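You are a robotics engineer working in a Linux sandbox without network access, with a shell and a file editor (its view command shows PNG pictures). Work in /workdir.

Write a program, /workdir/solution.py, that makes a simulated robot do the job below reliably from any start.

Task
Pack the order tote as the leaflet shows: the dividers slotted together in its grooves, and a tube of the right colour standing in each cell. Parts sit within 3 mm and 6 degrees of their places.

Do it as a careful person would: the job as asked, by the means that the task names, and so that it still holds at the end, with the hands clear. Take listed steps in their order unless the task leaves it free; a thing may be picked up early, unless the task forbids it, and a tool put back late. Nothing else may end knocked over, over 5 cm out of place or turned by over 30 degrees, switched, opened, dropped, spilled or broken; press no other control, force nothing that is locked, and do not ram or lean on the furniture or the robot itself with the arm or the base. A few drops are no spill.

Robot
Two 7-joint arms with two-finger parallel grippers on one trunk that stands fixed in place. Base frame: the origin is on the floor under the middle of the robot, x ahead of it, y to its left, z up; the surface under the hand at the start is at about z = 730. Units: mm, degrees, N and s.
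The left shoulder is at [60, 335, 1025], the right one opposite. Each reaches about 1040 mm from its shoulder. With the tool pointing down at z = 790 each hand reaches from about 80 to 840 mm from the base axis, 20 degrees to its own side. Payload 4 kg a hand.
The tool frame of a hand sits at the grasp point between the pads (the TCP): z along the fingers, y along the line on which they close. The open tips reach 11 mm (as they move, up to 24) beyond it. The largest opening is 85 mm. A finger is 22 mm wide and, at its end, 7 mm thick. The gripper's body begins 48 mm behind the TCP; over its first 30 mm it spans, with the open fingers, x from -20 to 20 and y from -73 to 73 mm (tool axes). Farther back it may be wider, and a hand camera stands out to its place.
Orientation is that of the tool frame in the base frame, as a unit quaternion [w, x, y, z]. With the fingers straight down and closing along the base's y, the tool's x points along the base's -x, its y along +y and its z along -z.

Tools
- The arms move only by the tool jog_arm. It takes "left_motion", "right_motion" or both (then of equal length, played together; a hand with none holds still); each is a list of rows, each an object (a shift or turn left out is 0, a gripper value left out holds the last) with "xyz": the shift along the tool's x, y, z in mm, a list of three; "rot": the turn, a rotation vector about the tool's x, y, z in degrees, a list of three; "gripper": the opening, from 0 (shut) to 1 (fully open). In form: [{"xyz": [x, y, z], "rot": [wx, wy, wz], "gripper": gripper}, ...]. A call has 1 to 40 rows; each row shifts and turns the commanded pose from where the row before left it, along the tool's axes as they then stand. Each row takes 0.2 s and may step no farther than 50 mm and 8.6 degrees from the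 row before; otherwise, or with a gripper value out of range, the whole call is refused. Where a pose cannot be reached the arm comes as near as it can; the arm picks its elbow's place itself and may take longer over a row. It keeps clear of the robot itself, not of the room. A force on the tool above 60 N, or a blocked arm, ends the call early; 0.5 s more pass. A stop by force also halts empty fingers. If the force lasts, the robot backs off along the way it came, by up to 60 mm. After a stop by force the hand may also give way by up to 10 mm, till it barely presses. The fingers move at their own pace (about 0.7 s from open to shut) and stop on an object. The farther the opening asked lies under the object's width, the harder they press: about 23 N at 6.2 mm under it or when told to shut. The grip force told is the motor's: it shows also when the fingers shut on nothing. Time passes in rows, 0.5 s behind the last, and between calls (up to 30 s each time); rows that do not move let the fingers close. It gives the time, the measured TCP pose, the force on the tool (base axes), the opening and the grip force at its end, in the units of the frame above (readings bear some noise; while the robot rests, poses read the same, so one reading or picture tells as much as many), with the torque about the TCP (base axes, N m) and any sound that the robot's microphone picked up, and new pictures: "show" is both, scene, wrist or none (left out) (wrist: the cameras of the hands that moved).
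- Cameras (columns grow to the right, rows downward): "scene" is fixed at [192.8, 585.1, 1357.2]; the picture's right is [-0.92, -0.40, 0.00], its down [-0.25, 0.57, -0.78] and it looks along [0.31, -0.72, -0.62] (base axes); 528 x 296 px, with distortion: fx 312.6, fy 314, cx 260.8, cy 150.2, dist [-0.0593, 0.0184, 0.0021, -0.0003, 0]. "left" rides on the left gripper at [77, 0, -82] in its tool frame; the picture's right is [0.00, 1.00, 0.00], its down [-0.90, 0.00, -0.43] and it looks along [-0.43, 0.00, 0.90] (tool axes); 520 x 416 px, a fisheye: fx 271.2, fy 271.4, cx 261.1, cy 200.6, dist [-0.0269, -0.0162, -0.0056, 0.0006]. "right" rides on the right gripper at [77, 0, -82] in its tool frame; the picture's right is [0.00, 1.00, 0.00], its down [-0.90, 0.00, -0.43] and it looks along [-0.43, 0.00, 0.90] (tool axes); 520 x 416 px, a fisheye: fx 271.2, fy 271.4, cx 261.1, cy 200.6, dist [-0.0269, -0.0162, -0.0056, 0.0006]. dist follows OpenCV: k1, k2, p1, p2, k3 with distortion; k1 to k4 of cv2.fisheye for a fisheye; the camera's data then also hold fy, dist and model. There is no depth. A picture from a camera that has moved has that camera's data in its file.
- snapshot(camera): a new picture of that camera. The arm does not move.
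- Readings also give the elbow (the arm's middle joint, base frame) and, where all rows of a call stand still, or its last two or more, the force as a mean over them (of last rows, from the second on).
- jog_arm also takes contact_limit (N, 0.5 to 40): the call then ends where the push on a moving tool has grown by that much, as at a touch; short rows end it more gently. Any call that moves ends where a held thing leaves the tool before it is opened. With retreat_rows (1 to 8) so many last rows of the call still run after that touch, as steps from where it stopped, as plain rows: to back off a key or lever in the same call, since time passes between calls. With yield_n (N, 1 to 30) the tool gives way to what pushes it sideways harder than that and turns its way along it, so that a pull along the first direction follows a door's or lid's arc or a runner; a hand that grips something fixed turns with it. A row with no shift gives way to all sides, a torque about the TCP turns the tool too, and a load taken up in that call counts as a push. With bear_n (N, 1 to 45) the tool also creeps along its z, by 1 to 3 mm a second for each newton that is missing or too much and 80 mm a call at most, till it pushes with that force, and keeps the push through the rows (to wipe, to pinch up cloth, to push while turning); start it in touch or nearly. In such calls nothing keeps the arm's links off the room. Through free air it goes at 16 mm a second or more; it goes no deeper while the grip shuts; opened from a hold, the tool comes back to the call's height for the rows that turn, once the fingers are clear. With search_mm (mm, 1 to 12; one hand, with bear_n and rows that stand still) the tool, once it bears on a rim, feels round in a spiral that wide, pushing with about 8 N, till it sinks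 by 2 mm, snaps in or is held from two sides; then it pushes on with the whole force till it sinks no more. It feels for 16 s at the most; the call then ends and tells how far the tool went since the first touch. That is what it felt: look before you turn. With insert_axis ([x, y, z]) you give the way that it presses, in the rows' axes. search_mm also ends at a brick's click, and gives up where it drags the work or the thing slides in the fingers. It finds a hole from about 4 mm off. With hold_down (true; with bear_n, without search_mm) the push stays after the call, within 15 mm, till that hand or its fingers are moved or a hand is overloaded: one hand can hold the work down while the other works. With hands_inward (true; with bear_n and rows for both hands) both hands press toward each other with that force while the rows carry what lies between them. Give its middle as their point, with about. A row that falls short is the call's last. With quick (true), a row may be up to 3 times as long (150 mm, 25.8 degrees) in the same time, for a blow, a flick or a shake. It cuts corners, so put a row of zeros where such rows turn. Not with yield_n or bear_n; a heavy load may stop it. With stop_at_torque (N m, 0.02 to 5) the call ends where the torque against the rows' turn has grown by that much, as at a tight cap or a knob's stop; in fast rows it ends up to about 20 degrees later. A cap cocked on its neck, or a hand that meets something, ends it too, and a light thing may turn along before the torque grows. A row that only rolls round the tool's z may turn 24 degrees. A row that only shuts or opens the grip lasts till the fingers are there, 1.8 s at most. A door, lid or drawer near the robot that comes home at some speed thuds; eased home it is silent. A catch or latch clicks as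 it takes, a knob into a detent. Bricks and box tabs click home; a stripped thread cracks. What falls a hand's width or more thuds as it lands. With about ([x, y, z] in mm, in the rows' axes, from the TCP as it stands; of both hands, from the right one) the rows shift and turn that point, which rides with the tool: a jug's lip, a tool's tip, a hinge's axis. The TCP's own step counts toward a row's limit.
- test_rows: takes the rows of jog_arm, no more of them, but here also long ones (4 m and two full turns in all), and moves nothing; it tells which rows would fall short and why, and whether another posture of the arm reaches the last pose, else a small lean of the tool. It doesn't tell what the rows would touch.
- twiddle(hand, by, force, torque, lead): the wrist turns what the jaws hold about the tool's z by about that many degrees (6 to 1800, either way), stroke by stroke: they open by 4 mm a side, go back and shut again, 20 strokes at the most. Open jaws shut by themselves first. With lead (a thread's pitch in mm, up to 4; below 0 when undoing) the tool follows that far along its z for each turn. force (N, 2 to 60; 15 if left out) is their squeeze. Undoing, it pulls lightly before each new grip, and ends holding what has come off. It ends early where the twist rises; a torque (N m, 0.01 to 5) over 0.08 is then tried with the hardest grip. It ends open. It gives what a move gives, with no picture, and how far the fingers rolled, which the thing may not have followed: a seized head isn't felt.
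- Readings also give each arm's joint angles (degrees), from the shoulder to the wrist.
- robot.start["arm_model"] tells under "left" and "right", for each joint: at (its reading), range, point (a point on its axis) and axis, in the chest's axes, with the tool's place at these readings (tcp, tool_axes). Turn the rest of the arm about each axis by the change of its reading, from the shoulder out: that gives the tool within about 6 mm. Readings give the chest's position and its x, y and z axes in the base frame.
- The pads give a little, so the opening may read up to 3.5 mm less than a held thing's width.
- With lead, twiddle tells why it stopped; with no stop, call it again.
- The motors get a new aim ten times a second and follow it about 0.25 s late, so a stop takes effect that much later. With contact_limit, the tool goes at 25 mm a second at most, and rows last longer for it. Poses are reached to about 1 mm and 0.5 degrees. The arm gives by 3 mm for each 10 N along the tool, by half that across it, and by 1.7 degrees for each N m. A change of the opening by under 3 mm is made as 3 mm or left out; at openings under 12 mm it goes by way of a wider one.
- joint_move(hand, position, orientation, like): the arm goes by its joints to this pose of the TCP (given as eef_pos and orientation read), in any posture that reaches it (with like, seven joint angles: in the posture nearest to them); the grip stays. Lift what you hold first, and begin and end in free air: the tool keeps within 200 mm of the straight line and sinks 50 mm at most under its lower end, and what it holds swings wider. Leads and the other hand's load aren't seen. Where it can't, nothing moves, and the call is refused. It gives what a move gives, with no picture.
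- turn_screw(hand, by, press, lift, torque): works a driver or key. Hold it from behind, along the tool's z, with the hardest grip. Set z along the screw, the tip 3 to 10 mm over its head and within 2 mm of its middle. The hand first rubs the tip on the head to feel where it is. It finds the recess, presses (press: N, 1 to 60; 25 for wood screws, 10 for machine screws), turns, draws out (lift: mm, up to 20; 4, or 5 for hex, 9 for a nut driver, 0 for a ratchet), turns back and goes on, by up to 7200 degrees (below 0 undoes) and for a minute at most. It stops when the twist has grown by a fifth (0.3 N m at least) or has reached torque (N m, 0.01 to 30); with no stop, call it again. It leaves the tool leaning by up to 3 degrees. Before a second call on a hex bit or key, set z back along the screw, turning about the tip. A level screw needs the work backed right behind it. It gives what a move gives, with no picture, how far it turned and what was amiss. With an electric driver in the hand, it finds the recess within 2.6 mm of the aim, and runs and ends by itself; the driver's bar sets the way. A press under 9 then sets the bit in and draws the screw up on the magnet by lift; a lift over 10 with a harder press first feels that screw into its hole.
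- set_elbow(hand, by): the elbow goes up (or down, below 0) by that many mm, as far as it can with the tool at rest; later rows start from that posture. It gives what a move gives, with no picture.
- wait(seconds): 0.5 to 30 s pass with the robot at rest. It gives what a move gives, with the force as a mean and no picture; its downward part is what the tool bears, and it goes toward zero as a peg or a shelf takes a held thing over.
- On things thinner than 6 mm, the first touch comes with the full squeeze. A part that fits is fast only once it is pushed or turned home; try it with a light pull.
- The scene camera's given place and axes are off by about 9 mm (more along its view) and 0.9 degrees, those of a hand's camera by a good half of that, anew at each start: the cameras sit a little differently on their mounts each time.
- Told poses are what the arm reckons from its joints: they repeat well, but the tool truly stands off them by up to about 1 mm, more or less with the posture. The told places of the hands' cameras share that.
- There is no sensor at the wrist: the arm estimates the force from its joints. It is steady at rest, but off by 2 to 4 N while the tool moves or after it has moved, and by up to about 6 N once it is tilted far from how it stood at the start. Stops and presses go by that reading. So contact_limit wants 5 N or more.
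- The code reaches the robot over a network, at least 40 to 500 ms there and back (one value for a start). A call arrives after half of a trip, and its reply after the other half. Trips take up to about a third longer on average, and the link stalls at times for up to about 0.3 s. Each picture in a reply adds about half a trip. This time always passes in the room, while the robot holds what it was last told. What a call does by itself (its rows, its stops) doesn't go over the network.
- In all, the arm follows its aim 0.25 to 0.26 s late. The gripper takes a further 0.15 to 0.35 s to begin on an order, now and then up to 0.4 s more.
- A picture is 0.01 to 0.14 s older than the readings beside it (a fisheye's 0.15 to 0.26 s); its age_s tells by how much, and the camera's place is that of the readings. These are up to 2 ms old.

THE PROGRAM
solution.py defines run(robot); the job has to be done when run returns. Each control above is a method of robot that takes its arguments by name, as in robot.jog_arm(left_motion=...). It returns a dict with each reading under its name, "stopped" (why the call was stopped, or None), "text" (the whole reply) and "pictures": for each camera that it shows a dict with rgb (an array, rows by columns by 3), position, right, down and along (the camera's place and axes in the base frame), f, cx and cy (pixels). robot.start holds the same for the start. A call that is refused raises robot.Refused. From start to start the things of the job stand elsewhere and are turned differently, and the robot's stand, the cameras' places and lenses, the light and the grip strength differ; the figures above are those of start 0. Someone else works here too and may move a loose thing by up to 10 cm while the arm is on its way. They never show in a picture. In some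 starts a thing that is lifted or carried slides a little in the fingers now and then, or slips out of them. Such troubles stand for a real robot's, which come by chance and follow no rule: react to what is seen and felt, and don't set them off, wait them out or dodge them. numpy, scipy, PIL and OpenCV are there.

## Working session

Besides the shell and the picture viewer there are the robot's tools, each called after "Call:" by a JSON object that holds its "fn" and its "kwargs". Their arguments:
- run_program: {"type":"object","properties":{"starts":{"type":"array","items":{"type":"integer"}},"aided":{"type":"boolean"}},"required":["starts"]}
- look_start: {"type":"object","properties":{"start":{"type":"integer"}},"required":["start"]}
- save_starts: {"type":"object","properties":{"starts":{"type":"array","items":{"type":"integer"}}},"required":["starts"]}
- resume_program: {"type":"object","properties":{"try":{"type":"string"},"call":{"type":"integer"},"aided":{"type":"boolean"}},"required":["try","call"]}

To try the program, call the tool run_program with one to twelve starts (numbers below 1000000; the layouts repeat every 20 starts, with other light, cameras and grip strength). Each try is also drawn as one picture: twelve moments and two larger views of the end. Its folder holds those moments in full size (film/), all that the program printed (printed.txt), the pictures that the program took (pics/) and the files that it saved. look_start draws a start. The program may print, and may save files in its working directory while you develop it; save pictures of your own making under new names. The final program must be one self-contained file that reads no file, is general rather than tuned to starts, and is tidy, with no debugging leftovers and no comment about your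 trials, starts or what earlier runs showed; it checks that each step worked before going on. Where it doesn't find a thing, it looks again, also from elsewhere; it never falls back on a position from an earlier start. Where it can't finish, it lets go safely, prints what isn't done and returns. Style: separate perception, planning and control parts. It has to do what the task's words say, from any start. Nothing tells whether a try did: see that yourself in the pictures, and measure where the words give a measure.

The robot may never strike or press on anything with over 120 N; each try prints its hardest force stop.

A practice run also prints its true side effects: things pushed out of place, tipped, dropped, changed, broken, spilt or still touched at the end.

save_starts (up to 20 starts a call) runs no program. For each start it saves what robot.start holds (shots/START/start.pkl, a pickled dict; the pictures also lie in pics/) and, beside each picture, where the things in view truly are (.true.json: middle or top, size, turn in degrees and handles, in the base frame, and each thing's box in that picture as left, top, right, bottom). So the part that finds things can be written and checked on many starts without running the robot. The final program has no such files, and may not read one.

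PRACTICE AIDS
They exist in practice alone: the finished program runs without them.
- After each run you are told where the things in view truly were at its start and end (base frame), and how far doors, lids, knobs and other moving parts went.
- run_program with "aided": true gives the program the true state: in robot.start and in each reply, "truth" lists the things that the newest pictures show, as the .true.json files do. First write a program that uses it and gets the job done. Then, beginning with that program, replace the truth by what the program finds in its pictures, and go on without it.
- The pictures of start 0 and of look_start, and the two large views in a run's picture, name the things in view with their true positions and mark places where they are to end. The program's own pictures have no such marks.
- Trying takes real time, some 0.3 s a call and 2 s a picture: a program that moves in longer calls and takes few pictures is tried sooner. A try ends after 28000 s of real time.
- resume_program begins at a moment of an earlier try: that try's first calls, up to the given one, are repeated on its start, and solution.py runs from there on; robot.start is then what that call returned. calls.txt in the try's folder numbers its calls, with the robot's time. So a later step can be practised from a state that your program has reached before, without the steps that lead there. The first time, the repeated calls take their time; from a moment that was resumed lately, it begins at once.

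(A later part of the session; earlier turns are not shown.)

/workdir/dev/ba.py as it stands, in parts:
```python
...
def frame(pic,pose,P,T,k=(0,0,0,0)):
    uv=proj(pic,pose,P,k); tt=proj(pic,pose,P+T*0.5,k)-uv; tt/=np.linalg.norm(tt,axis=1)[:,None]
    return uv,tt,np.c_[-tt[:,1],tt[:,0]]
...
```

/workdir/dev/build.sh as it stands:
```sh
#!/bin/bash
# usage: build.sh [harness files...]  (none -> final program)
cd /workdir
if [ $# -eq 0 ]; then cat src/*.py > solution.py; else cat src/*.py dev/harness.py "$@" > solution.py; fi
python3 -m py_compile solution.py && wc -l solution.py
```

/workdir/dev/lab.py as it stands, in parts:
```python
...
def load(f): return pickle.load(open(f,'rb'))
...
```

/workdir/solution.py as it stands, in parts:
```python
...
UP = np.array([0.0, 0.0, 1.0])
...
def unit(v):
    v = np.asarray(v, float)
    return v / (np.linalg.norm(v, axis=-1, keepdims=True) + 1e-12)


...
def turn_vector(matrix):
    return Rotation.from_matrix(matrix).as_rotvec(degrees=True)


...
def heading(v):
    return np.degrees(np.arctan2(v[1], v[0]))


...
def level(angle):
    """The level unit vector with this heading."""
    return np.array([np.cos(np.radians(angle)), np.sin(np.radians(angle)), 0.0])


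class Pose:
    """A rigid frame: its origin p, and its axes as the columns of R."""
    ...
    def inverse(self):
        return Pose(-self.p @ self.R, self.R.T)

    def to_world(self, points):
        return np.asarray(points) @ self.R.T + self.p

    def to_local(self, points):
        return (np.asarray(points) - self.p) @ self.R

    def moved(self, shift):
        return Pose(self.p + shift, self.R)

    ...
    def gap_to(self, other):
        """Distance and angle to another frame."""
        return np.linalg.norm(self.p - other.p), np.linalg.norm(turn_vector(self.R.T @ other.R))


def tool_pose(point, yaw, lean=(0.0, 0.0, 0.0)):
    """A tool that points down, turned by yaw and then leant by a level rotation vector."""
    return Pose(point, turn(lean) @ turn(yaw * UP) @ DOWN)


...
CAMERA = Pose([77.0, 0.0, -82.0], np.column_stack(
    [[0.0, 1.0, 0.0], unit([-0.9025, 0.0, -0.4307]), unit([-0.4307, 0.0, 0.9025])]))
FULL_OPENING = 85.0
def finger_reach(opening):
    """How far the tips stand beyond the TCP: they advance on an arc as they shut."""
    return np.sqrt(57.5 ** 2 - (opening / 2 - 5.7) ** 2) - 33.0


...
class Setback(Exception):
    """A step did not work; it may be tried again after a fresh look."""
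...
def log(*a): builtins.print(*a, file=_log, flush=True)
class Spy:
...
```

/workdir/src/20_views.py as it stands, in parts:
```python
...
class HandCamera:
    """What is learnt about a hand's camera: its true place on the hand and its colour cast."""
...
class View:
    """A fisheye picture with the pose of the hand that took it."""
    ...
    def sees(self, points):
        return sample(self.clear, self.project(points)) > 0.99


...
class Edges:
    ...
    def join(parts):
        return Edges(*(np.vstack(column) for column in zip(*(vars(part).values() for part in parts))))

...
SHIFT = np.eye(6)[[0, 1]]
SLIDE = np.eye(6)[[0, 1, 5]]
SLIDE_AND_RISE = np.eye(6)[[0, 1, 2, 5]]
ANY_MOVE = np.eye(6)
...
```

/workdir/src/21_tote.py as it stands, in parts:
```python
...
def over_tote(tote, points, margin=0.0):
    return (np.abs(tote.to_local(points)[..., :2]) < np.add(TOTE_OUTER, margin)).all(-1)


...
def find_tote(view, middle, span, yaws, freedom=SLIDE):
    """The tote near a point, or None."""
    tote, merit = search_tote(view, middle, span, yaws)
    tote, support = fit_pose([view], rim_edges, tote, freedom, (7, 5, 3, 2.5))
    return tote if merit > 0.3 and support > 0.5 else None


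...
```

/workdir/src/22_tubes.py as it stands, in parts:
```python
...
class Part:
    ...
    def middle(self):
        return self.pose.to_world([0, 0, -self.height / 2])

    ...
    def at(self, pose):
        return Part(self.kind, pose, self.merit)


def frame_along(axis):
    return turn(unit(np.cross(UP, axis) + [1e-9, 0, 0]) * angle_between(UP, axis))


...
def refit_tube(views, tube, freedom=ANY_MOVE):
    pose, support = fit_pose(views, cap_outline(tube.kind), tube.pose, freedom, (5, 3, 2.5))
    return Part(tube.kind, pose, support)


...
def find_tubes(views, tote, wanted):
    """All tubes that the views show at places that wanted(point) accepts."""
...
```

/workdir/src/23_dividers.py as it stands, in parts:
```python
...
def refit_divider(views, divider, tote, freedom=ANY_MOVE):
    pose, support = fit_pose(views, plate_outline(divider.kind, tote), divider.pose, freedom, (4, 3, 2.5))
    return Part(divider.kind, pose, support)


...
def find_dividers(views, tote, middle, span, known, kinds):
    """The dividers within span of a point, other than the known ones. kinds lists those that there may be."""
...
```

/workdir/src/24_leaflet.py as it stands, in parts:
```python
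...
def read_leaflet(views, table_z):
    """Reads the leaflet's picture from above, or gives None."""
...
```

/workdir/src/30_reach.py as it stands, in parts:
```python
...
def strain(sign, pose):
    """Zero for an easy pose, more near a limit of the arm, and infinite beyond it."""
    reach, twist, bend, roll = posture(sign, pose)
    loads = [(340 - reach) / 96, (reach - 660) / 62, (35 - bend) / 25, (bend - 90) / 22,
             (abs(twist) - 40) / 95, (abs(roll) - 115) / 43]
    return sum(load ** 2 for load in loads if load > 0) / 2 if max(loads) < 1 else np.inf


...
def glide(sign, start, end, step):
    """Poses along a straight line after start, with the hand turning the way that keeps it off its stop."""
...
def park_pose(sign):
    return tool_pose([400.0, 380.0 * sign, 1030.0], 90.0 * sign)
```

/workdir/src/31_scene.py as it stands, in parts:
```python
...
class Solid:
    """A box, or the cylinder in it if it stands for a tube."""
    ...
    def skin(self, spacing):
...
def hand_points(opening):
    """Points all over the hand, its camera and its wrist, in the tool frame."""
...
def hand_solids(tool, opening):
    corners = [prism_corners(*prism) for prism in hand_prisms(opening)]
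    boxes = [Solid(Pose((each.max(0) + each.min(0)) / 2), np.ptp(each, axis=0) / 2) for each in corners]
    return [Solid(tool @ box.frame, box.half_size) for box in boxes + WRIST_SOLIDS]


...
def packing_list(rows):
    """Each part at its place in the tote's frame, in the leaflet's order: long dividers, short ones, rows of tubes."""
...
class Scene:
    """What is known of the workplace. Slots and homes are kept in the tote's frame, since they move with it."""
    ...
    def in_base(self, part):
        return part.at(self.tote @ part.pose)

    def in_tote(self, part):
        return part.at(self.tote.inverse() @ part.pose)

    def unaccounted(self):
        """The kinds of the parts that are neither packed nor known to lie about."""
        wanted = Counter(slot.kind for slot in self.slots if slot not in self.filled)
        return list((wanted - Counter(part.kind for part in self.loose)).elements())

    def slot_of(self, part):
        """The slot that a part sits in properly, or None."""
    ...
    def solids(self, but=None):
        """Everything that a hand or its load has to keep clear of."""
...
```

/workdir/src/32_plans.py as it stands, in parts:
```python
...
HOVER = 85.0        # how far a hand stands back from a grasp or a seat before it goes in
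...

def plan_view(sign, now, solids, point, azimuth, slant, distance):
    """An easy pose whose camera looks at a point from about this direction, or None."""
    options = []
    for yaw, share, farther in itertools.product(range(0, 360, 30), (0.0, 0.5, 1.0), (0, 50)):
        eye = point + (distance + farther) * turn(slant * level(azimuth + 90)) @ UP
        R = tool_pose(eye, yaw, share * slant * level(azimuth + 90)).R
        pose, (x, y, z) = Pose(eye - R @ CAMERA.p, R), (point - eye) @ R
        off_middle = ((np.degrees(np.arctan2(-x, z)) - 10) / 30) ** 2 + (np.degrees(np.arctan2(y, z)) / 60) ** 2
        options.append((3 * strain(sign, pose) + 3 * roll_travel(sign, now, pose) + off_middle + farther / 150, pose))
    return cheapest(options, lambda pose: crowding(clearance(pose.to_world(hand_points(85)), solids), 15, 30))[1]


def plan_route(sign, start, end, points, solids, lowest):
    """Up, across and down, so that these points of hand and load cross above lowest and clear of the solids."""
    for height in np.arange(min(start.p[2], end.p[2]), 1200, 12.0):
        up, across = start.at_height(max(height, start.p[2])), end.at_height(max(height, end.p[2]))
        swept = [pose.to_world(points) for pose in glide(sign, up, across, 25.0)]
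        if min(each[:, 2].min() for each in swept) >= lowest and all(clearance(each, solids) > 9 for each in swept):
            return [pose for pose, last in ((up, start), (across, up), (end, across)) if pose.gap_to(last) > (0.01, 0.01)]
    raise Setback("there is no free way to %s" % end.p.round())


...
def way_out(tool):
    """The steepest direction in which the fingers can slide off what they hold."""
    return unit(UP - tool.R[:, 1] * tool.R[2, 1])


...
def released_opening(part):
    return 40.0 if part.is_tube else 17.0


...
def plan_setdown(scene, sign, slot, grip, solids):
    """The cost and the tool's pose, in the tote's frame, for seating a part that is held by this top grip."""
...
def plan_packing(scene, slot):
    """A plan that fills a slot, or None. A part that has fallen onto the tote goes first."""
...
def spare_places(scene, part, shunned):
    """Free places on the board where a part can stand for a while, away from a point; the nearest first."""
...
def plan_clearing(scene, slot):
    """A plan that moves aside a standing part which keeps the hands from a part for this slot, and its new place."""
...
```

```bash
cd /workdir; grep -h "left the tool" runs/00[678]*/log.txt | head -2
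cat > src/40_arm.py <<'E'
# ----------------------------------------------------------------------------------------------
# Control: one arm
# ----------------------------------------------------------------------------------------------


class Arm:
    """Moves one hand through poses in the base frame and keeps its latest readings."""

    ROWS_PER_CALL = 40
    STILL = {"xyz": [0, 0, 0]}
    REST_POSTURE = [0, 20, 0, 90, 0, 70, 90]

    def __init__(self, robot, sign):
        self.robot, self.sign, self.side = robot, sign, "left" if sign > 0 else "right"
        self.camera = HandCamera()
        self.other = None
        self.load = None        # the part in the fingers, in the tool frame
        self.read(robot.start)
        self.aim = self.pose    # the commanded pose, from which rows count

    def read(self, reply):
        w, x, y, z = reply[self.side + "_orientation"]
        self.pose = Pose(reply[self.side + "_eef_pos"], Rotation.from_quat([x, y, z, w]).as_matrix())
        self.opening = float(reply[self.side + "_opening"])

    def _rows(self, path, step):
        rows, last = [], self.aim
        for goal in path:
            for pose in glide(self.sign, last, goal, step):
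                rows.append({"xyz": last.to_local(pose.p).tolist(), "rot": turn_vector(last.R.T @ pose.R).tolist()})
                last = pose
            rows.append(self.STILL)
        self.aim = last
        return rows

    def _jog(self, rows, show="none", **options):
        """Plays rows and gives the last reply. Raises if a load is lost or the arm is stopped unasked."""
        while rows:
            batch, rows = rows[:self.ROWS_PER_CALL], rows[self.ROWS_PER_CALL:]
            reply = self.robot.jog_arm(**{self.side + "_motion": batch}, show="none" if rows else show, **options)
            stop = reply["stopped"] or ""
            for arm in (self, self.other):
                arm.read(reply)
                if arm.load and (arm.opening < 1 or ("left the tool" in stop and arm.other.side + " hand" not in stop)):
                    arm.load, stop = None, "a %s slipped out of the %s hand" % (name_of(arm.load), arm.side)
            if "as much as was asked" in stop:
                break
            if stop:
                self.aim = self.pose
                raise Setback(stop)
        return reply

    def move(self, *path, opening=None, look=False):
        """Goes through free air by these poses. With look, gives a view from the last one."""
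        goal = path[-1] if path else self.aim
        for _ in range(3):
            rows = self._rows(path or [goal], 40.0) + [self.STILL] * look
            if opening is not None:
                rows[0] = dict(rows[0], gripper=opening / FULL_OPENING)
            reply = self._jog(rows, show="wrist" if look else "none")
            distance, angle = self.pose.gap_to(goal)
            if distance < 3 and angle < 1.5:
                break
            self._jog([self.STILL] * 2)
            self.aim, path = self.pose, [goal]
        else:
            raise Setback("the %s hand cannot reach %s" % (self.side, goal.p.round()))
        if not look:
            return None
        self.aim = self.pose
        return View(reply["pictures"][self.side], self.pose.p, self.opening, self.camera)

    def feel(self, pose, force):
        """Goes slowly toward a pose. True if the tool met that much force on the way."""
        start = self.aim
        touched = bool(self._jog(self._rows([pose], 5.0), contact_limit=force)["stopped"])
        if touched:
            way = unit(pose.p - start.p)
            self.aim = Pose(start.p + way * ((self.pose.p - start.p) @ way), pose.R)
        return touched

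    def set_fingers(self, opening):
        self.load = None
        self._jog([{"gripper": opening / FULL_OPENING}])

    def swing_to(self, pose):
        """Goes by the joints, high above the work, into the rest posture or one near it."""
        x, y, z, w = Rotation.from_matrix(pose.R).as_quat()
        self.read(self.robot.joint_move(hand=self.side, position=pose.p.tolist(), orientation=[w, x, y, z],
                                        like=self.REST_POSTURE))
        self.aim = self.pose


E
cat > src/33_observe.py <<'E'
# ----------------------------------------------------------------------------------------------
# Perception: keeping the scene up to date
# ----------------------------------------------------------------------------------------------


def refit_part(views, part, tote, freedom=None):
    """The part as the views show it close to where it should be, or None."""
    if part.is_tube:
        seen = refit_tube(views, part, (SHIFT if part.upright else SLIDE) if freedom is None else freedom)
        return seen if seen.merit > 0.55 else None
    seen = refit_divider(views, part, tote, SLIDE if freedom is None else freedom)
    return seen if seen.merit > 0.45 else None


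def observe(scene, views, point):
    """Enters what several views of a point show around it, and strikes out what they no longer show there."""
    def covered(place, radius, count):
        on_leaflet = Solid(scene.leaflet.frame, scene.leaflet.half_size).gap(place[None]) < 5
        return (np.linalg.norm((place - point)[:2]) < radius and not on_leaflet
                and sum(bool(view.sees(place)) for view in views) >= count)

    scene.loose = [part for part in scene.loose if not (
        covered(part.pose.p, 170, 3) if part.is_tube else covered(part.middle, 125, 3))]
    known = [part for part in scene.loose + [scene.in_base(slot) for slot in scene.filled] if not part.is_tube]
    kinds = [kind for kind in scene.unaccounted() if kind in DIVIDER_LENGTH]
    found = find_tubes(views, scene.tote, lambda place: covered(place, 240, 2))
    if kinds and len(views) > 2:
        found += [part for part in find_dividers(views, scene.tote, point, 210, known, kinds) if covered(part.middle, 160, 3)]
    for part in found:
        slot = scene.slot_of(part)
        if slot is None:
            scene.loose = [other for other in scene.loose if other.is_tube != part.is_tube
                           or np.linalg.norm(other.pose.p - part.pose.p) > 20] + [part]
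        elif slot not in scene.filled:
            scene.filled.append(slot)


E
cat > src/41_packer.py <<'E'
# ----------------------------------------------------------------------------------------------
# Control: the job
# ----------------------------------------------------------------------------------------------


class Workplace:
    """Both arms in the scene: safe moves, and looking about."""

    TOTE_LOOKOUTS = [(470, 0), (470, -200), (470, 200), (600, -100), (600, 100), (350, -100), (350, 100)]
    STATIONS = [(-20, -240), (-20, 240), (110, 240), (-130, 240), (0, 0), (110, -240), (-130, -240),
                (0, 420), (140, 0), (-150, 0), (0, -390)]      # about the tote

    def __init__(self, robot):
        self.arms = {sign: Arm(robot, sign) for sign in (1, -1)}
        self.arms[1].other, self.arms[-1].other = self.arms[-1], self.arms[1]
        self.scene = Scene()
        self.last_used = self.arms[-1]

    def obstacles(self, arm):
        return self.scene.solids() + hand_solids(arm.other.pose, arm.other.opening)

    def go(self, arm, pose, opening=None, look=False):
        """Moves a hand to a pose over whatever is in the way."""
        points = hand_points(round(max(arm.opening, opening or 0)))
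        lowest = (self.scene.tote.p[2] if self.scene.tote else TABLE_Z + RIM_OVER_TABLE) + 55
        if arm.load:
            points = np.vstack([points, Solid.of(arm.load).skin(8.0)])
            lowest -= 18 if arm.load.is_tube else 44
        return arm.move(*plan_route(arm.sign, arm.aim, pose, points, self.obstacles(arm), lowest), opening=opening, look=look)

    def park(self, arm):
        if arm.pose.gap_to(park_pose(arm.sign)) > (10, 0):
            self.go(arm, park_pose(arm.sign))

    def use(self, sign):
        """The arm, with the other one out of its way."""
        self.park(self.arms[-sign])
        self.last_used = self.arms[sign]
        return self.last_used

    def arm_over(self, point):
        def awkwardness(sign):
            return (strain(sign, tool_pose([point[0], point[1], 930], 90 * sign)) - sign * point[1] / 2000
                    + 0.1 * (self.arms[sign] is not self.last_used))
        return self.use(min((1, -1), key=awkwardness))

    def look(self, arm, point, azimuths, slant=25, distance=250, yaws=range(0, 360, 30)):
        """Views of a point from those of the directions that the arm can reach."""
        views = []
        for azimuth in azimuths:
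            pose = plan_view(arm.sign, arm.aim, self.obstacles(arm), point, azimuth, slant, distance, yaws)
            if pose:
                views.append(self.go(arm, pose, opening=None if arm.load else FULL_OPENING, look=True))
        return views

    def find_the_tote(self):
        for x, y in self.TOTE_LOOKOUTS:
            arm = self.use(1 if y > 0 else -1)
            view = self.go(arm, tool_pose([x, y, 1030], 90 * arm.sign), opening=FULL_OPENING, look=True)
            self.scene.tote = find_tote(view, np.array([x, y, TABLE_Z + RIM_OVER_TABLE]), 200, np.arange(-88, 90, 4))
            if self.scene.tote:
                return
        raise Setback("the tote is nowhere to be seen")

    def calibrate(self, sign):
        arm, views = self.use(sign), []
        for higher in (0, 50):
            views += [self.go(arm, pose, opening=FULL_OPENING, look=True)
                      for pose in plan_calibration(sign, self.scene.tote.p, higher)]
            tote = calibrate(arm.camera, views, self.scene.tote)
            if tote:
                self.scene.tote = tote
                return
            self.find_the_tote()
            self.use(sign)
        raise Setback("the %s camera's views of the tote disagree" % arm.side)

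    def read_the_leaflet(self):
        for sign, sideways in ((-1, (-140, -10, 110, -260)), (1, (140, 270, 10))):
            arm, views = self.use(sign), []
            for y in sideways:
                point = self.scene.tote.p + [210, y, 0]
                views += self.look(arm, point, [180], 45, 350, sign * np.array([0, 15, 30, 45]))
                self.scene.leaflet = read_leaflet(views, self.scene.tote.p[2] - RIM_OVER_TABLE) if len(views) > 1 else None
                if self.scene.leaflet:
                    self.scene.slots = packing_list(self.scene.leaflet.rows)
                    return
        raise Setback("the leaflet's plan cannot be read")

    def track_tote(self, arm, views):
        """Measures the tote again. If it has been moved, so may have everything else: True in that case."""
        scene = self.scene
        tote, support = fit_pose(views, rim_edges, scene.tote, SLIDE)
        for azimuth in () if support > 0.45 else (45, 225, 135, 315):
            yaws = heading(scene.tote.R[:, 0]) + np.arange(-32, 33, 4)
            tote = next((find_tote(view, scene.tote.p, 140, yaws) for view in self.look(arm, scene.tote.p, [azimuth], 12, 290)), None)
            if tote:
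                break
        if tote is None:
            raise Setback("the tote is not where it was")
        distance, angle = tote.gap_to(scene.tote)
        scene.tote = tote
        if distance > 8 or angle > 2:
            scene.loose = []
        return distance > 8 or angle > 2

    def inspect(self, point):
        point = np.array([point[0], point[1], self.scene.tote.p[2] - 25])
        arm = self.arm_over(point)
        views = self.look(arm, point, (45, 135, 225, 315))
        if over_tote(self.scene.tote, point, 40):
            self.track_tote(arm, views)
        observe(self.scene, views, point)

    def search(self, near=None):
        """Looks about till every part is accounted for, beginning near a point if one is given."""
        points = [self.scene.tote.to_world([x, y, 0]) for x, y in self.STATIONS]
        if near is not None:
            points.sort(key=lambda point: np.linalg.norm((point - near)[:2]))
        for point in points:
            if self.scene.unaccounted():
                self.inspect(point)


class Packer(Workplace):
    """Carries out plans, checks each step, and starts over from a fresh look where one has failed."""

    TRIES_PER_SLOT = 10
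    NUDGES = [(0, 0), (0, 0), (2.5, 0), (-2.5, 0), (0, 2), (0, -2), (5, 0), (-5, 0)]   # along the tool's x and y

    def __init__(self, robot):
        super().__init__(robot)
        self.taken_from = None      # the tool's pose at the last pick

    def close_views(self, arm, part, grasp, stereo):
        """Views from just above a grasp: straight on, or from either side of it."""
        tool = part.pose @ grasp.grip
        hover = tool.moved(HOVER * way_out(tool))
        return [self.go(arm, hover.moved(aside * tool.R[:, 1]), opening=FULL_OPENING if stereo else grasp.opening, look=True)
                for aside in ((-40, 40) if stereo else (0,))]

    def take(self, arm, part, grasp):
        """Feels its way onto a part and grips it."""
        tool = part.pose @ grasp.grip
        out = way_out(tool)
        arm.move(tool.moved(HOVER * out), opening=grasp.opening)
        arm.move(tool.moved((32 if grasp.from_top else 45) * out))
        if arm.feel(tool.moved(0 if grasp.from_top else -5 * out), 6):
            if (arm.aim.p - tool.p) @ out > 9:
                arm.move(tool.moved(HOVER * out))
                raise Setback("the fingers met something on their way to a %s" % name_of(part))
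            arm.move(arm.aim.moved((finger_reach(grasp.width) - finger_reach(grasp.opening)) * out))
        arm.set_fingers(0)
        if abs(arm.opening - grasp.width) > (1.5 if grasp.width < 6 else 4.5):
            arm.set_fingers(grasp.opening)
            arm.move(tool.moved(HOVER * out))
            raise Setback("the fingers missed a %s" % name_of(part))
        arm.load = part.at(grasp.grip.inverse())

    def pick(self, arm, plan):
        views = self.close_views(arm, plan.part, plan.grasp, plan.grasp.from_top and not plan.part.is_tube)
        part = refit_part(views, plan.part, self.scene.tote)
        if part is None or np.linalg.norm(part.middle - plan.part.middle) > 5:
            raise Setback("a %s is not where it was" % name_of(plan.part))
        self.take(arm, part, plan.grasp)
        self.scene.loose.remove(plan.part)
        self.taken_from = arm.aim
        if not part.upright and arm.feel(arm.aim.moved(55 * UP), 12):
            self.let_go(arm, self.taken_from, plan.grasp.opening)
            raise Setback("a %s is caught" % name_of(part))

    def let_go(self, arm, tool, opening):
        """Lowers the load to where the tool has this pose, opens and draws back."""
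        arm.feel(tool, 7)
        arm.set_fingers(opening)
        arm.move(arm.aim.moved(HOVER * way_out(arm.aim)))

    def hand_over(self, holder, plan):
        taker, grasp = holder.other, plan.handover.grasp
        self.go(holder, plan.handover.place @ plan.grasp.grip)
        self.last_used, part = taker, holder.load.at(holder.pose @ holder.load.pose)
        views = self.close_views(taker, part, grasp, True)
        part = refit_part(views, part, self.scene.tote, SHIFT_AND_RISE if part.is_tube else SLIDE_AND_RISE)
        if part is None:
            raise Setback("a %s does not show in the %s hand" % (name_of(plan.part), holder.side))
        self.take(taker, part, grasp)
        holder.set_fingers(plan.grasp.width + 20)
        holder.move(holder.aim.moved(-90 * holder.aim.R[:, 2]))
        return self.use(taker.sign)

    def seat(self, arm, slot, seat):
        """Lowers the load into a slot, or onto a spare place, and lets go of it there."""
        above = (slot.height + 14) * UP
        for _ in range(3):
            view = self.go(arm, (self.scene.tote @ seat).moved(above), look=True)
            if slot not in self.scene.slots or not self.track_tote(arm, [view]):
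                break
        tool = self.scene.tote @ seat
        for x, y in self.NUDGES:
            target = tool.moved(tool.R @ [x, y, 0] * [1, 1, 0])
            self.go(arm, target.moved(above))
            arm.feel(target.moved(-6 * UP), 7)
            if arm.aim.p[2] - tool.p[2] < 13:
                arm.set_fingers(released_opening(slot))
                return
            arm.move(target.moved(above))
        raise Setback("a %s does not go into its place" % name_of(slot))

    def carry_out(self, plan, slot):
        arm = self.use(plan.sign)
        self.pick(arm, plan)
        if plan.handover:
            arm = self.hand_over(arm, plan)
        self.put(arm, slot, plan.seat)

    def put(self, arm, slot, seat):
        """Seats the load and looks whether it stands as it should."""
        self.seat(arm, slot, seat)
        part, hover = self.scene.in_base(slot), arm.aim.moved(HOVER * UP)
        if part.is_tube:
            views = [arm.move(hover, look=True)]
        else:
            arm.move(hover)
            views = [arm.move(hover.moved(aside * hover.R[:, 1]), opening=FULL_OPENING, look=True) for aside in (-40, 40)]
        seen = refit_part(views, part, self.scene.tote)
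        if seen is None or np.linalg.norm(seen.pose.p - part.pose.p) > 5:
            raise Setback("a %s does not stand where it was put" % name_of(slot))
        if slot in self.scene.slots:
            self.scene.filled.append(slot)
        else:
            self.scene.loose.append(seen)

    def put_away(self, arm):
        """Sets the load down: upright on a spare place if it is held by its top, else where it was picked up."""
        grip = arm.load.pose.inverse()
        if np.linalg.norm(grip.p[1:]) < 10:
            for place in spare_places(self.scene, arm.load.at(self.taken_from @ arm.load.pose), np.zeros(3))[:8]:
                seat = plan_setdown(self.scene, arm.sign, place, grip, self.scene.solids())[1]
                if seat:
                    return self.put(arm, place, seat)
        self.go(arm, self.taken_from.moved(55 * UP))
        self.let_go(arm, self.taken_from, arm.opening + 10)

    def free_hands(self):
        for arm in (self.last_used, self.last_used.other):
            if arm.load:
                self.put_away(self.use(arm.sign))

    def advance(self, slot):
        """Does the next thing toward filling a slot."""
        if self.scene.unaccounted() and slot.kind not in [part.kind for part in self.scene.loose]:
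            self.search(self.last_used.pose.p)
        plan, place = plan_packing(self.scene, slot), slot
        if plan is None:
            plan, place = plan_clearing(self.scene, slot)
        if plan is None:
            raise Setback("no %s can be taken" % name_of(slot))
        self.carry_out(plan, place)

    def check_tubes(self):
        """Looks into the packed tote, and counts only the tubes that it shows in their cells."""
        self.scene.filled = [slot for slot in self.scene.filled if not slot.is_tube]
        self.inspect(self.scene.tote.p)

    def undone(self):
        return [slot for slot in self.scene.slots if slot not in self.scene.filled]

    def prepare(self):
        for arm in self.arms.values():
            arm.swing_to(park_pose(arm.sign))
        self.find_the_tote()
        self.calibrate(1)
        self.calibrate(-1)
        self.read_the_leaflet()
        self.search()
        stood = [self.scene.in_tote(part) for part in self.scene.loose if part.upright]
        self.scene.homes = [part for part in stood if abs(part.pose.p[2] - part.height + RIM_OVER_BOARD) < 2]

    def pack(self):
        tries, trouble = Counter(), None
        while self.undone():
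            slot = self.undone()[0]
            tries[slot] += 1
            if tries[slot] > self.TRIES_PER_SLOT:
                raise Setback("it was tried %d times" % self.TRIES_PER_SLOT)
            try:
                self.free_hands()
                if trouble is not None:
                    self.inspect(trouble)
                    self.search(trouble)
                    trouble = None
                else:
                    self.advance(slot)
                if not self.undone():
                    self.check_tubes()
            except Setback as setback:
                print("Setback: %s." % setback)
                trouble = self.last_used.pose.p

    def stand_down(self):
        for step in (self.free_hands, lambda: self.park(self.last_used), lambda: self.park(self.last_used.other)):
            try:
                step()
            except Setback as setback:
                print("While standing down: %s." % setback)


def run(robot):
    packer = Packer(robot)
    try:
        packer.prepare()
        packer.pack()
        print("The tote is packed.")
    except (Setback, robot.Refused) as reason:
        missing = ", ".join(name_of(slot) for slot in packer.undone()) or "everything"
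        print("Not finished: %s. Still to be packed: %s." % (reason, missing))
    packer.stand_down()
E
python3 - <<'E'
p='src/32_plans.py'; s=open(p).read()
s=s.replace('def plan_view(sign, now, solids, point, azimuth, slant, distance):','def plan_view(sign, now, solids, point, azimuth, slant, distance, yaws):')
s=s.replace('itertools.product(range(0, 360, 30), (0.0, 0.5, 1.0), (0, 50))','itertools.product(yaws, (0.0, 0.5, 1.0), (0, 50))')
s=s.replace('''def plan_route(''','''def plan_calibration(sign, point, higher):
    """Poses that show a point with the hand variously turned and leant, and off to either side of the picture."""
    poses = []
    for yaw, lean, aside in ((90, 0, -110), (90, 0, 110), (45, -20 * level(90), 0), (180, 20 * level(0), 0),
                             (180, -20 * level(0), 0), (270, 0, 0), (135, 18 * level(90), 0)):
        for share, distance in itertools.product((1.0, 0.6, 0.2), (225 + higher, 190 + higher)):
            R = tool_pose(point, sign * yaw, share * lean * np.ones(3)).R
            pose = Pose(point - R @ (CAMERA.p + [-0.14 * distance, share * aside, distance]), R)
            if strain(sign, pose) < 0.35:
                poses.append(pose)
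                break
    return poses


def plan_route(''')
s=s.replace("return [pose for pose, last in ((up, start), (across, up), (end, across)) if pose.gap_to(last) > (0.01, 0.01)]","return [pose for pose, last in ((up, start), (across, up), (end, across)) if max(pose.gap_to(last)) > 0.01]")
open(p,'w').write(s)
p='src/41_packer.py'; s=open(p).read()
s=s.replace("if arm.pose.gap_to(park_pose(arm.sign)) > (10, 0):","if max(arm.pose.gap_to(park_pose(arm.sign))) > 10:")
open(p,'w').write(s)
p='src/20_views.py'; s=open(p).read()
s=s.replace('SLIDE_AND_RISE = ','SHIFT_AND_RISE = np.eye(6)[[0, 1, 2]]\nSLIDE_AND_RISE = ')
open(p,'w').write(s)
p='src/22_tubes.py'; s=open(p).read()
s=s.replace('def frame_along(axis):','''def name_of(part):
    return part.kind + (" tube" if part.is_tube else " divider")


def frame_along(axis):''')
open(p,'w').write(s)
E
cat > dev/trace.py <<'E'
# tags pictures, logs plans and scene updates, compares with truth when aided
def brief(p): return 'None' if p is None else '%s%s%s m%.2f' % (p.kind, p.middle.round(1), '' if p.upright else ' z%s x%s' % (p.pose.R[:, 2].round(2).tolist(), p.pose.R[:, 0].round(2).tolist()), p.merit)
SPY = []
def _tagged(cls, name):
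    f = getattr(cls, name)
    def g(self, *a, **k):
        old = SPY[0].tag; SPY[0].tag = name if name != 'look' else old
        if name in ('inspect',): log('INSPECT', np.round(a[0]))
        if name == 'carry_out': log('PLAN', a[0].sign, brief(a[0].part), '->', a[1].kind, a[1].pose.p.round(), 'open %.0f' % a[0].grasp.opening, 'grip', a[0].grasp.grip.p.round(), 'HO %s' % a[0].handover.place.p if a[0].handover else '')
        try: return f(self, *a, **k)
        finally:
            SPY[0].tag = old
            if name == 'calibrate':
                c = self.arms[a[0]].camera; log('CAL', a[0], c.mount.p, c.gain.round(2), self.scene.tote.p, heading(self.scene.tote.R[:, 0]).round(2))
                CAL['lr'[a[0] < 0]] = (c.mount.p, c.mount.R, c.gain, self.scene.tote.p, self.scene.tote.R); pickle.dump(CAL, open('cal.pk', 'wb'))
            if name == 'read_the_leaflet' and self.scene.leaflet: log('LEAF', ' '.join(''.join(k[0] for k in r) for r in self.scene.leaflet.rows), self.scene.leaflet.frame.p.round(), self.scene.leaflet.half_size)
            if name == 'inspect': log('SCENE filled', len(self.scene.filled), 'missing', self.scene.unaccounted(), '; '.join(brief(p) for p in self.scene.loose if np.linalg.norm((p.middle - a[0])[:2]) < 250))
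    setattr(cls, name, g)
CAL = {}
for _n in ('find_the_tote', 'calibrate', 'read_the_leaflet', 'inspect'): _tagged(Workplace, _n)
for _n in ('carry_out', 'pick', 'hand_over', 'seat', 'put', 'put_away'): _tagged(Packer, _n)
_refit_part, _fit_pose, _refit_tube, _refit_divider = refit_part, fit_pose, refit_tube, refit_divider
def refit_part(views, part, tote, *a, **k):
    r = _refit_part(views, part, tote, *a, **k); log('REFIT', SPY[0].tag, brief(part), '=>', 'None' if r is None else '%s m%.2f' % ((r.middle - part.middle).round(1), r.merit)); return r
def fit_pose(views, outline, pose, *a):
    r = _fit_pose(views, outline, pose, *a)
    if outline is rim_edges and SPY[0].tag in ('seat', 'inspect'): log('TOTE', r[0].p.round(1), 'yaw %.2f support %.2f' % (heading(r[0].R[:, 0]), r[1]))
    return r
def print(*a): log('PRINT', *a); builtins.print(*a)
_run = run
def run(robot):
    SPY.append(Spy(robot)); t0 = time.process_time()
    try: _run(SPY[0])
    except Exception: log(traceback.format_exc()); builtins.print(traceback.format_exc()[-600:])
    log('END t', SPY[0].last['t'], 'cpu %.0f' % (time.process_time() - t0))
E
mv src/33_observe.py src/35_observe.py; dev/build.sh dev/trace.py; python3 -m pyflakes solution.py 2>/dev/null | head
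```

```text
   STOP stopped in row 5 (right hand): the held thing left the tool; the commanded pose is now the measured one
   STOP stopped in row 5 (left hand): the held thing left the tool; the commanded pose is now the measured one
1868 solution.py
```

```bash
cd /workdir && ls src dev && wc -l src/*.py && cat dev/build.sh dev/harness.py dev/trace.py
```

```text
dev:
ba.py
ba2.py
base.py
build.sh
cal9.pkl
geo.py
harness.py
lab.py
mont.py
proto.py
proto2.py
stub.py
survey.py
t1.py
t_div.py
t_leaf.py
t_plan.py
t_tubes.py
trace.py
truth.py

src:
00_head.py
01_setback.py
05_parts.py
10_geometry.py
20_views.py
21_tote.py
22_tubes.py
23_dividers.py
24_leaflet.py
30_reach.py
31_scene.py
32_plans.py
35_observe.py
40_arm.py
41_packer.py
   17 src/00_head.py
    5 src/01_setback.py
   16 src/05_parts.py
  109 src/10_geometry.py
  219 src/20_views.py
   98 src/21_tote.py
  194 src/22_tubes.py
  163 src/23_dividers.py
   89 src/24_leaflet.py
   53 src/30_reach.py
  124 src/31_scene.py
  273 src/32_plans.py
   37 src/35_observe.py
   93 src/40_arm.py
  317 src/41_packer.py
 1807 total
#!/bin/bash
# usage: build.sh [harness files...]  (none -> final program)
cd /workdir
if [ $# -eq 0 ]; then cat src/*.py > solution.py; else cat src/*.py dev/harness.py "$@" > solution.py; fi
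python3 -m py_compile solution.py && wc -l solution.py


# ======================= dev harness =======================
import pickle, builtins, time, traceback
np.set_printoptions(suppress=True, precision=1, linewidth=200)
_log = open('log.txt', 'w')
def log(*a): builtins.print(*a, file=_log, flush=True)
class Spy:
    def __init__(s, robot):
        s.robot = robot; s.start = robot.start; s.Refused = robot.Refused; s.n = 0; s.tag = ''; s.truth = robot.start.get('truth') or []; s.last = robot.start
    def __getattr__(s, name):
        def call(**k):
            r = getattr(s.robot, name)(**k); s.n += 1
            if name == 'test_rows':
                log('  #%d test_rows' % s.n, r['text'][:300].replace('\n', ' | ')); return r
            s.last = r; s.truth = r.get('truth') or s.truth
            side = k.get('hand') or ('left' if 'left_motion' in k else 'right')
            q = r[side + '_orientation']; yl = yaw_and_lean(Rotation.from_quat([*q[1:], q[0]]).as_matrix())
            log('  #%d %s%s t%.0f' % (s.n, side[0], '' if name == 'jog_arm' else ' ' + name, r['t']), np.array(r[side + '_eef_pos']), 'y%.0f' % yl[0], yl[1].round() if np.abs(yl[1]).max() > 1 else '',
                'o%.1f' % r[side + '_opening'], 'F', np.array(r[side + '_ft_force']).round(), 'J', np.array(r[side + '_joint angles']).round().astype(int), 'PIC ' + s.tag if r.get('pictures') else '', ('STOP ' + r['stopped'][10:90]) if r['stopped'] else '')
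            for cam, pic in (r.get('pictures') or {}).items():
                d = dict(pic); d.update(side=cam, tag=s.tag, truth=r.get('truth'))
                if cam != 'scene': d.update(tcp=np.array(r[cam + '_eef_pos']), open=r[cam + '_opening'])
                pickle.dump(d, open('v%03d_%s%s.pkl' % (s.n, cam[0], '_' + s.tag if s.tag else ''), 'wb'))
            return r
        return call
# tags pictures, logs plans and scene updates, compares with truth when aided
def brief(p): return 'None' if p is None else '%s%s%s m%.2f' % (p.kind, p.middle.round(1), '' if p.upright else ' z%s x%s' % (p.pose.R[:, 2].round(2).tolist(), p.pose.R[:, 0].round(2).tolist()), p.merit)
SPY = []
def _tagged(cls, name):
    f = getattr(cls, name)
    def g(self, *a, **k):
        old = SPY[0].tag; SPY[0].tag = name if name != 'look' else old
        if name in ('inspect',): log('INSPECT', np.round(a[0]))
        if name == 'carry_out': log('PLAN', a[0].sign, brief(a[0].part), '->', a[1].kind, a[1].pose.p.round(), 'open %.0f' % a[0].grasp.opening, 'grip', a[0].grasp.grip.p.round(), 'HO %s' % a[0].handover.place.p if a[0].handover else '')
        try: return f(self, *a, **k)
        finally:
            SPY[0].tag = old
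            if name == 'calibrate':
                c = self.arms[a[0]].camera; log('CAL', a[0], c.mount.p, c.gain.round(2), self.scene.tote.p, heading(self.scene.tote.R[:, 0]).round(2))
                CAL['lr'[a[0] < 0]] = (c.mount.p, c.mount.R, c.gain, self.scene.tote.p, self.scene.tote.R); pickle.dump(CAL, open('cal.pk', 'wb'))
            if name == 'read_the_leaflet' and self.scene.leaflet: log('LEAF', ' '.join(''.join(k[0] for k in r) for r in self.scene.leaflet.rows), self.scene.leaflet.frame.p.round(), self.scene.leaflet.half_size)
            if name == 'inspect': log('SCENE filled', len(self.scene.filled), 'missing', self.scene.unaccounted(), '; '.join(brief(p) for p in self.scene.loose if np.linalg.norm((p.middle - a[0])[:2]) < 250))
    setattr(cls, name, g)
CAL = {}
for _n in ('find_the_tote', 'calibrate', 'read_the_leaflet', 'inspect'): _tagged(Workplace, _n)
for _n in ('carry_out', 'pick', 'hand_over', 'seat', 'put', 'put_away'): _tagged(Packer, _n)
_refit_part, _fit_pose, _refit_tube, _refit_divider = refit_part, fit_pose, refit_tube, refit_divider
def refit_part(views, part, tote, *a, **k):
    r = _refit_part(views, part, tote, *a, **k); log('REFIT', SPY[0].tag, brief(part), '=>', 'None' if r is None else '%s m%.2f' % ((r.middle - part.middle).round(1), r.merit)); return r
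def fit_pose(views, outline, pose, *a):
    r = _fit_pose(views, outline, pose, *a)
    if outline is rim_edges and SPY[0].tag in ('seat', 'inspect'): log('TOTE', r[0].p.round(1), 'yaw %.2f support %.2f' % (heading(r[0].R[:, 0]), r[1]))
    return r
def print(*a): log('PRINT', *a); builtins.print(*a)
_run = run
def run(robot):
    SPY.append(Spy(robot)); t0 = time.process_time()
    try: _run(SPY[0])
    except Exception: log(traceback.format_exc()); builtins.print(traceback.format_exc()[-600:])
    log('END t', SPY[0].last['t'], 'cpu %.0f' % (time.process_time() - t0))
```

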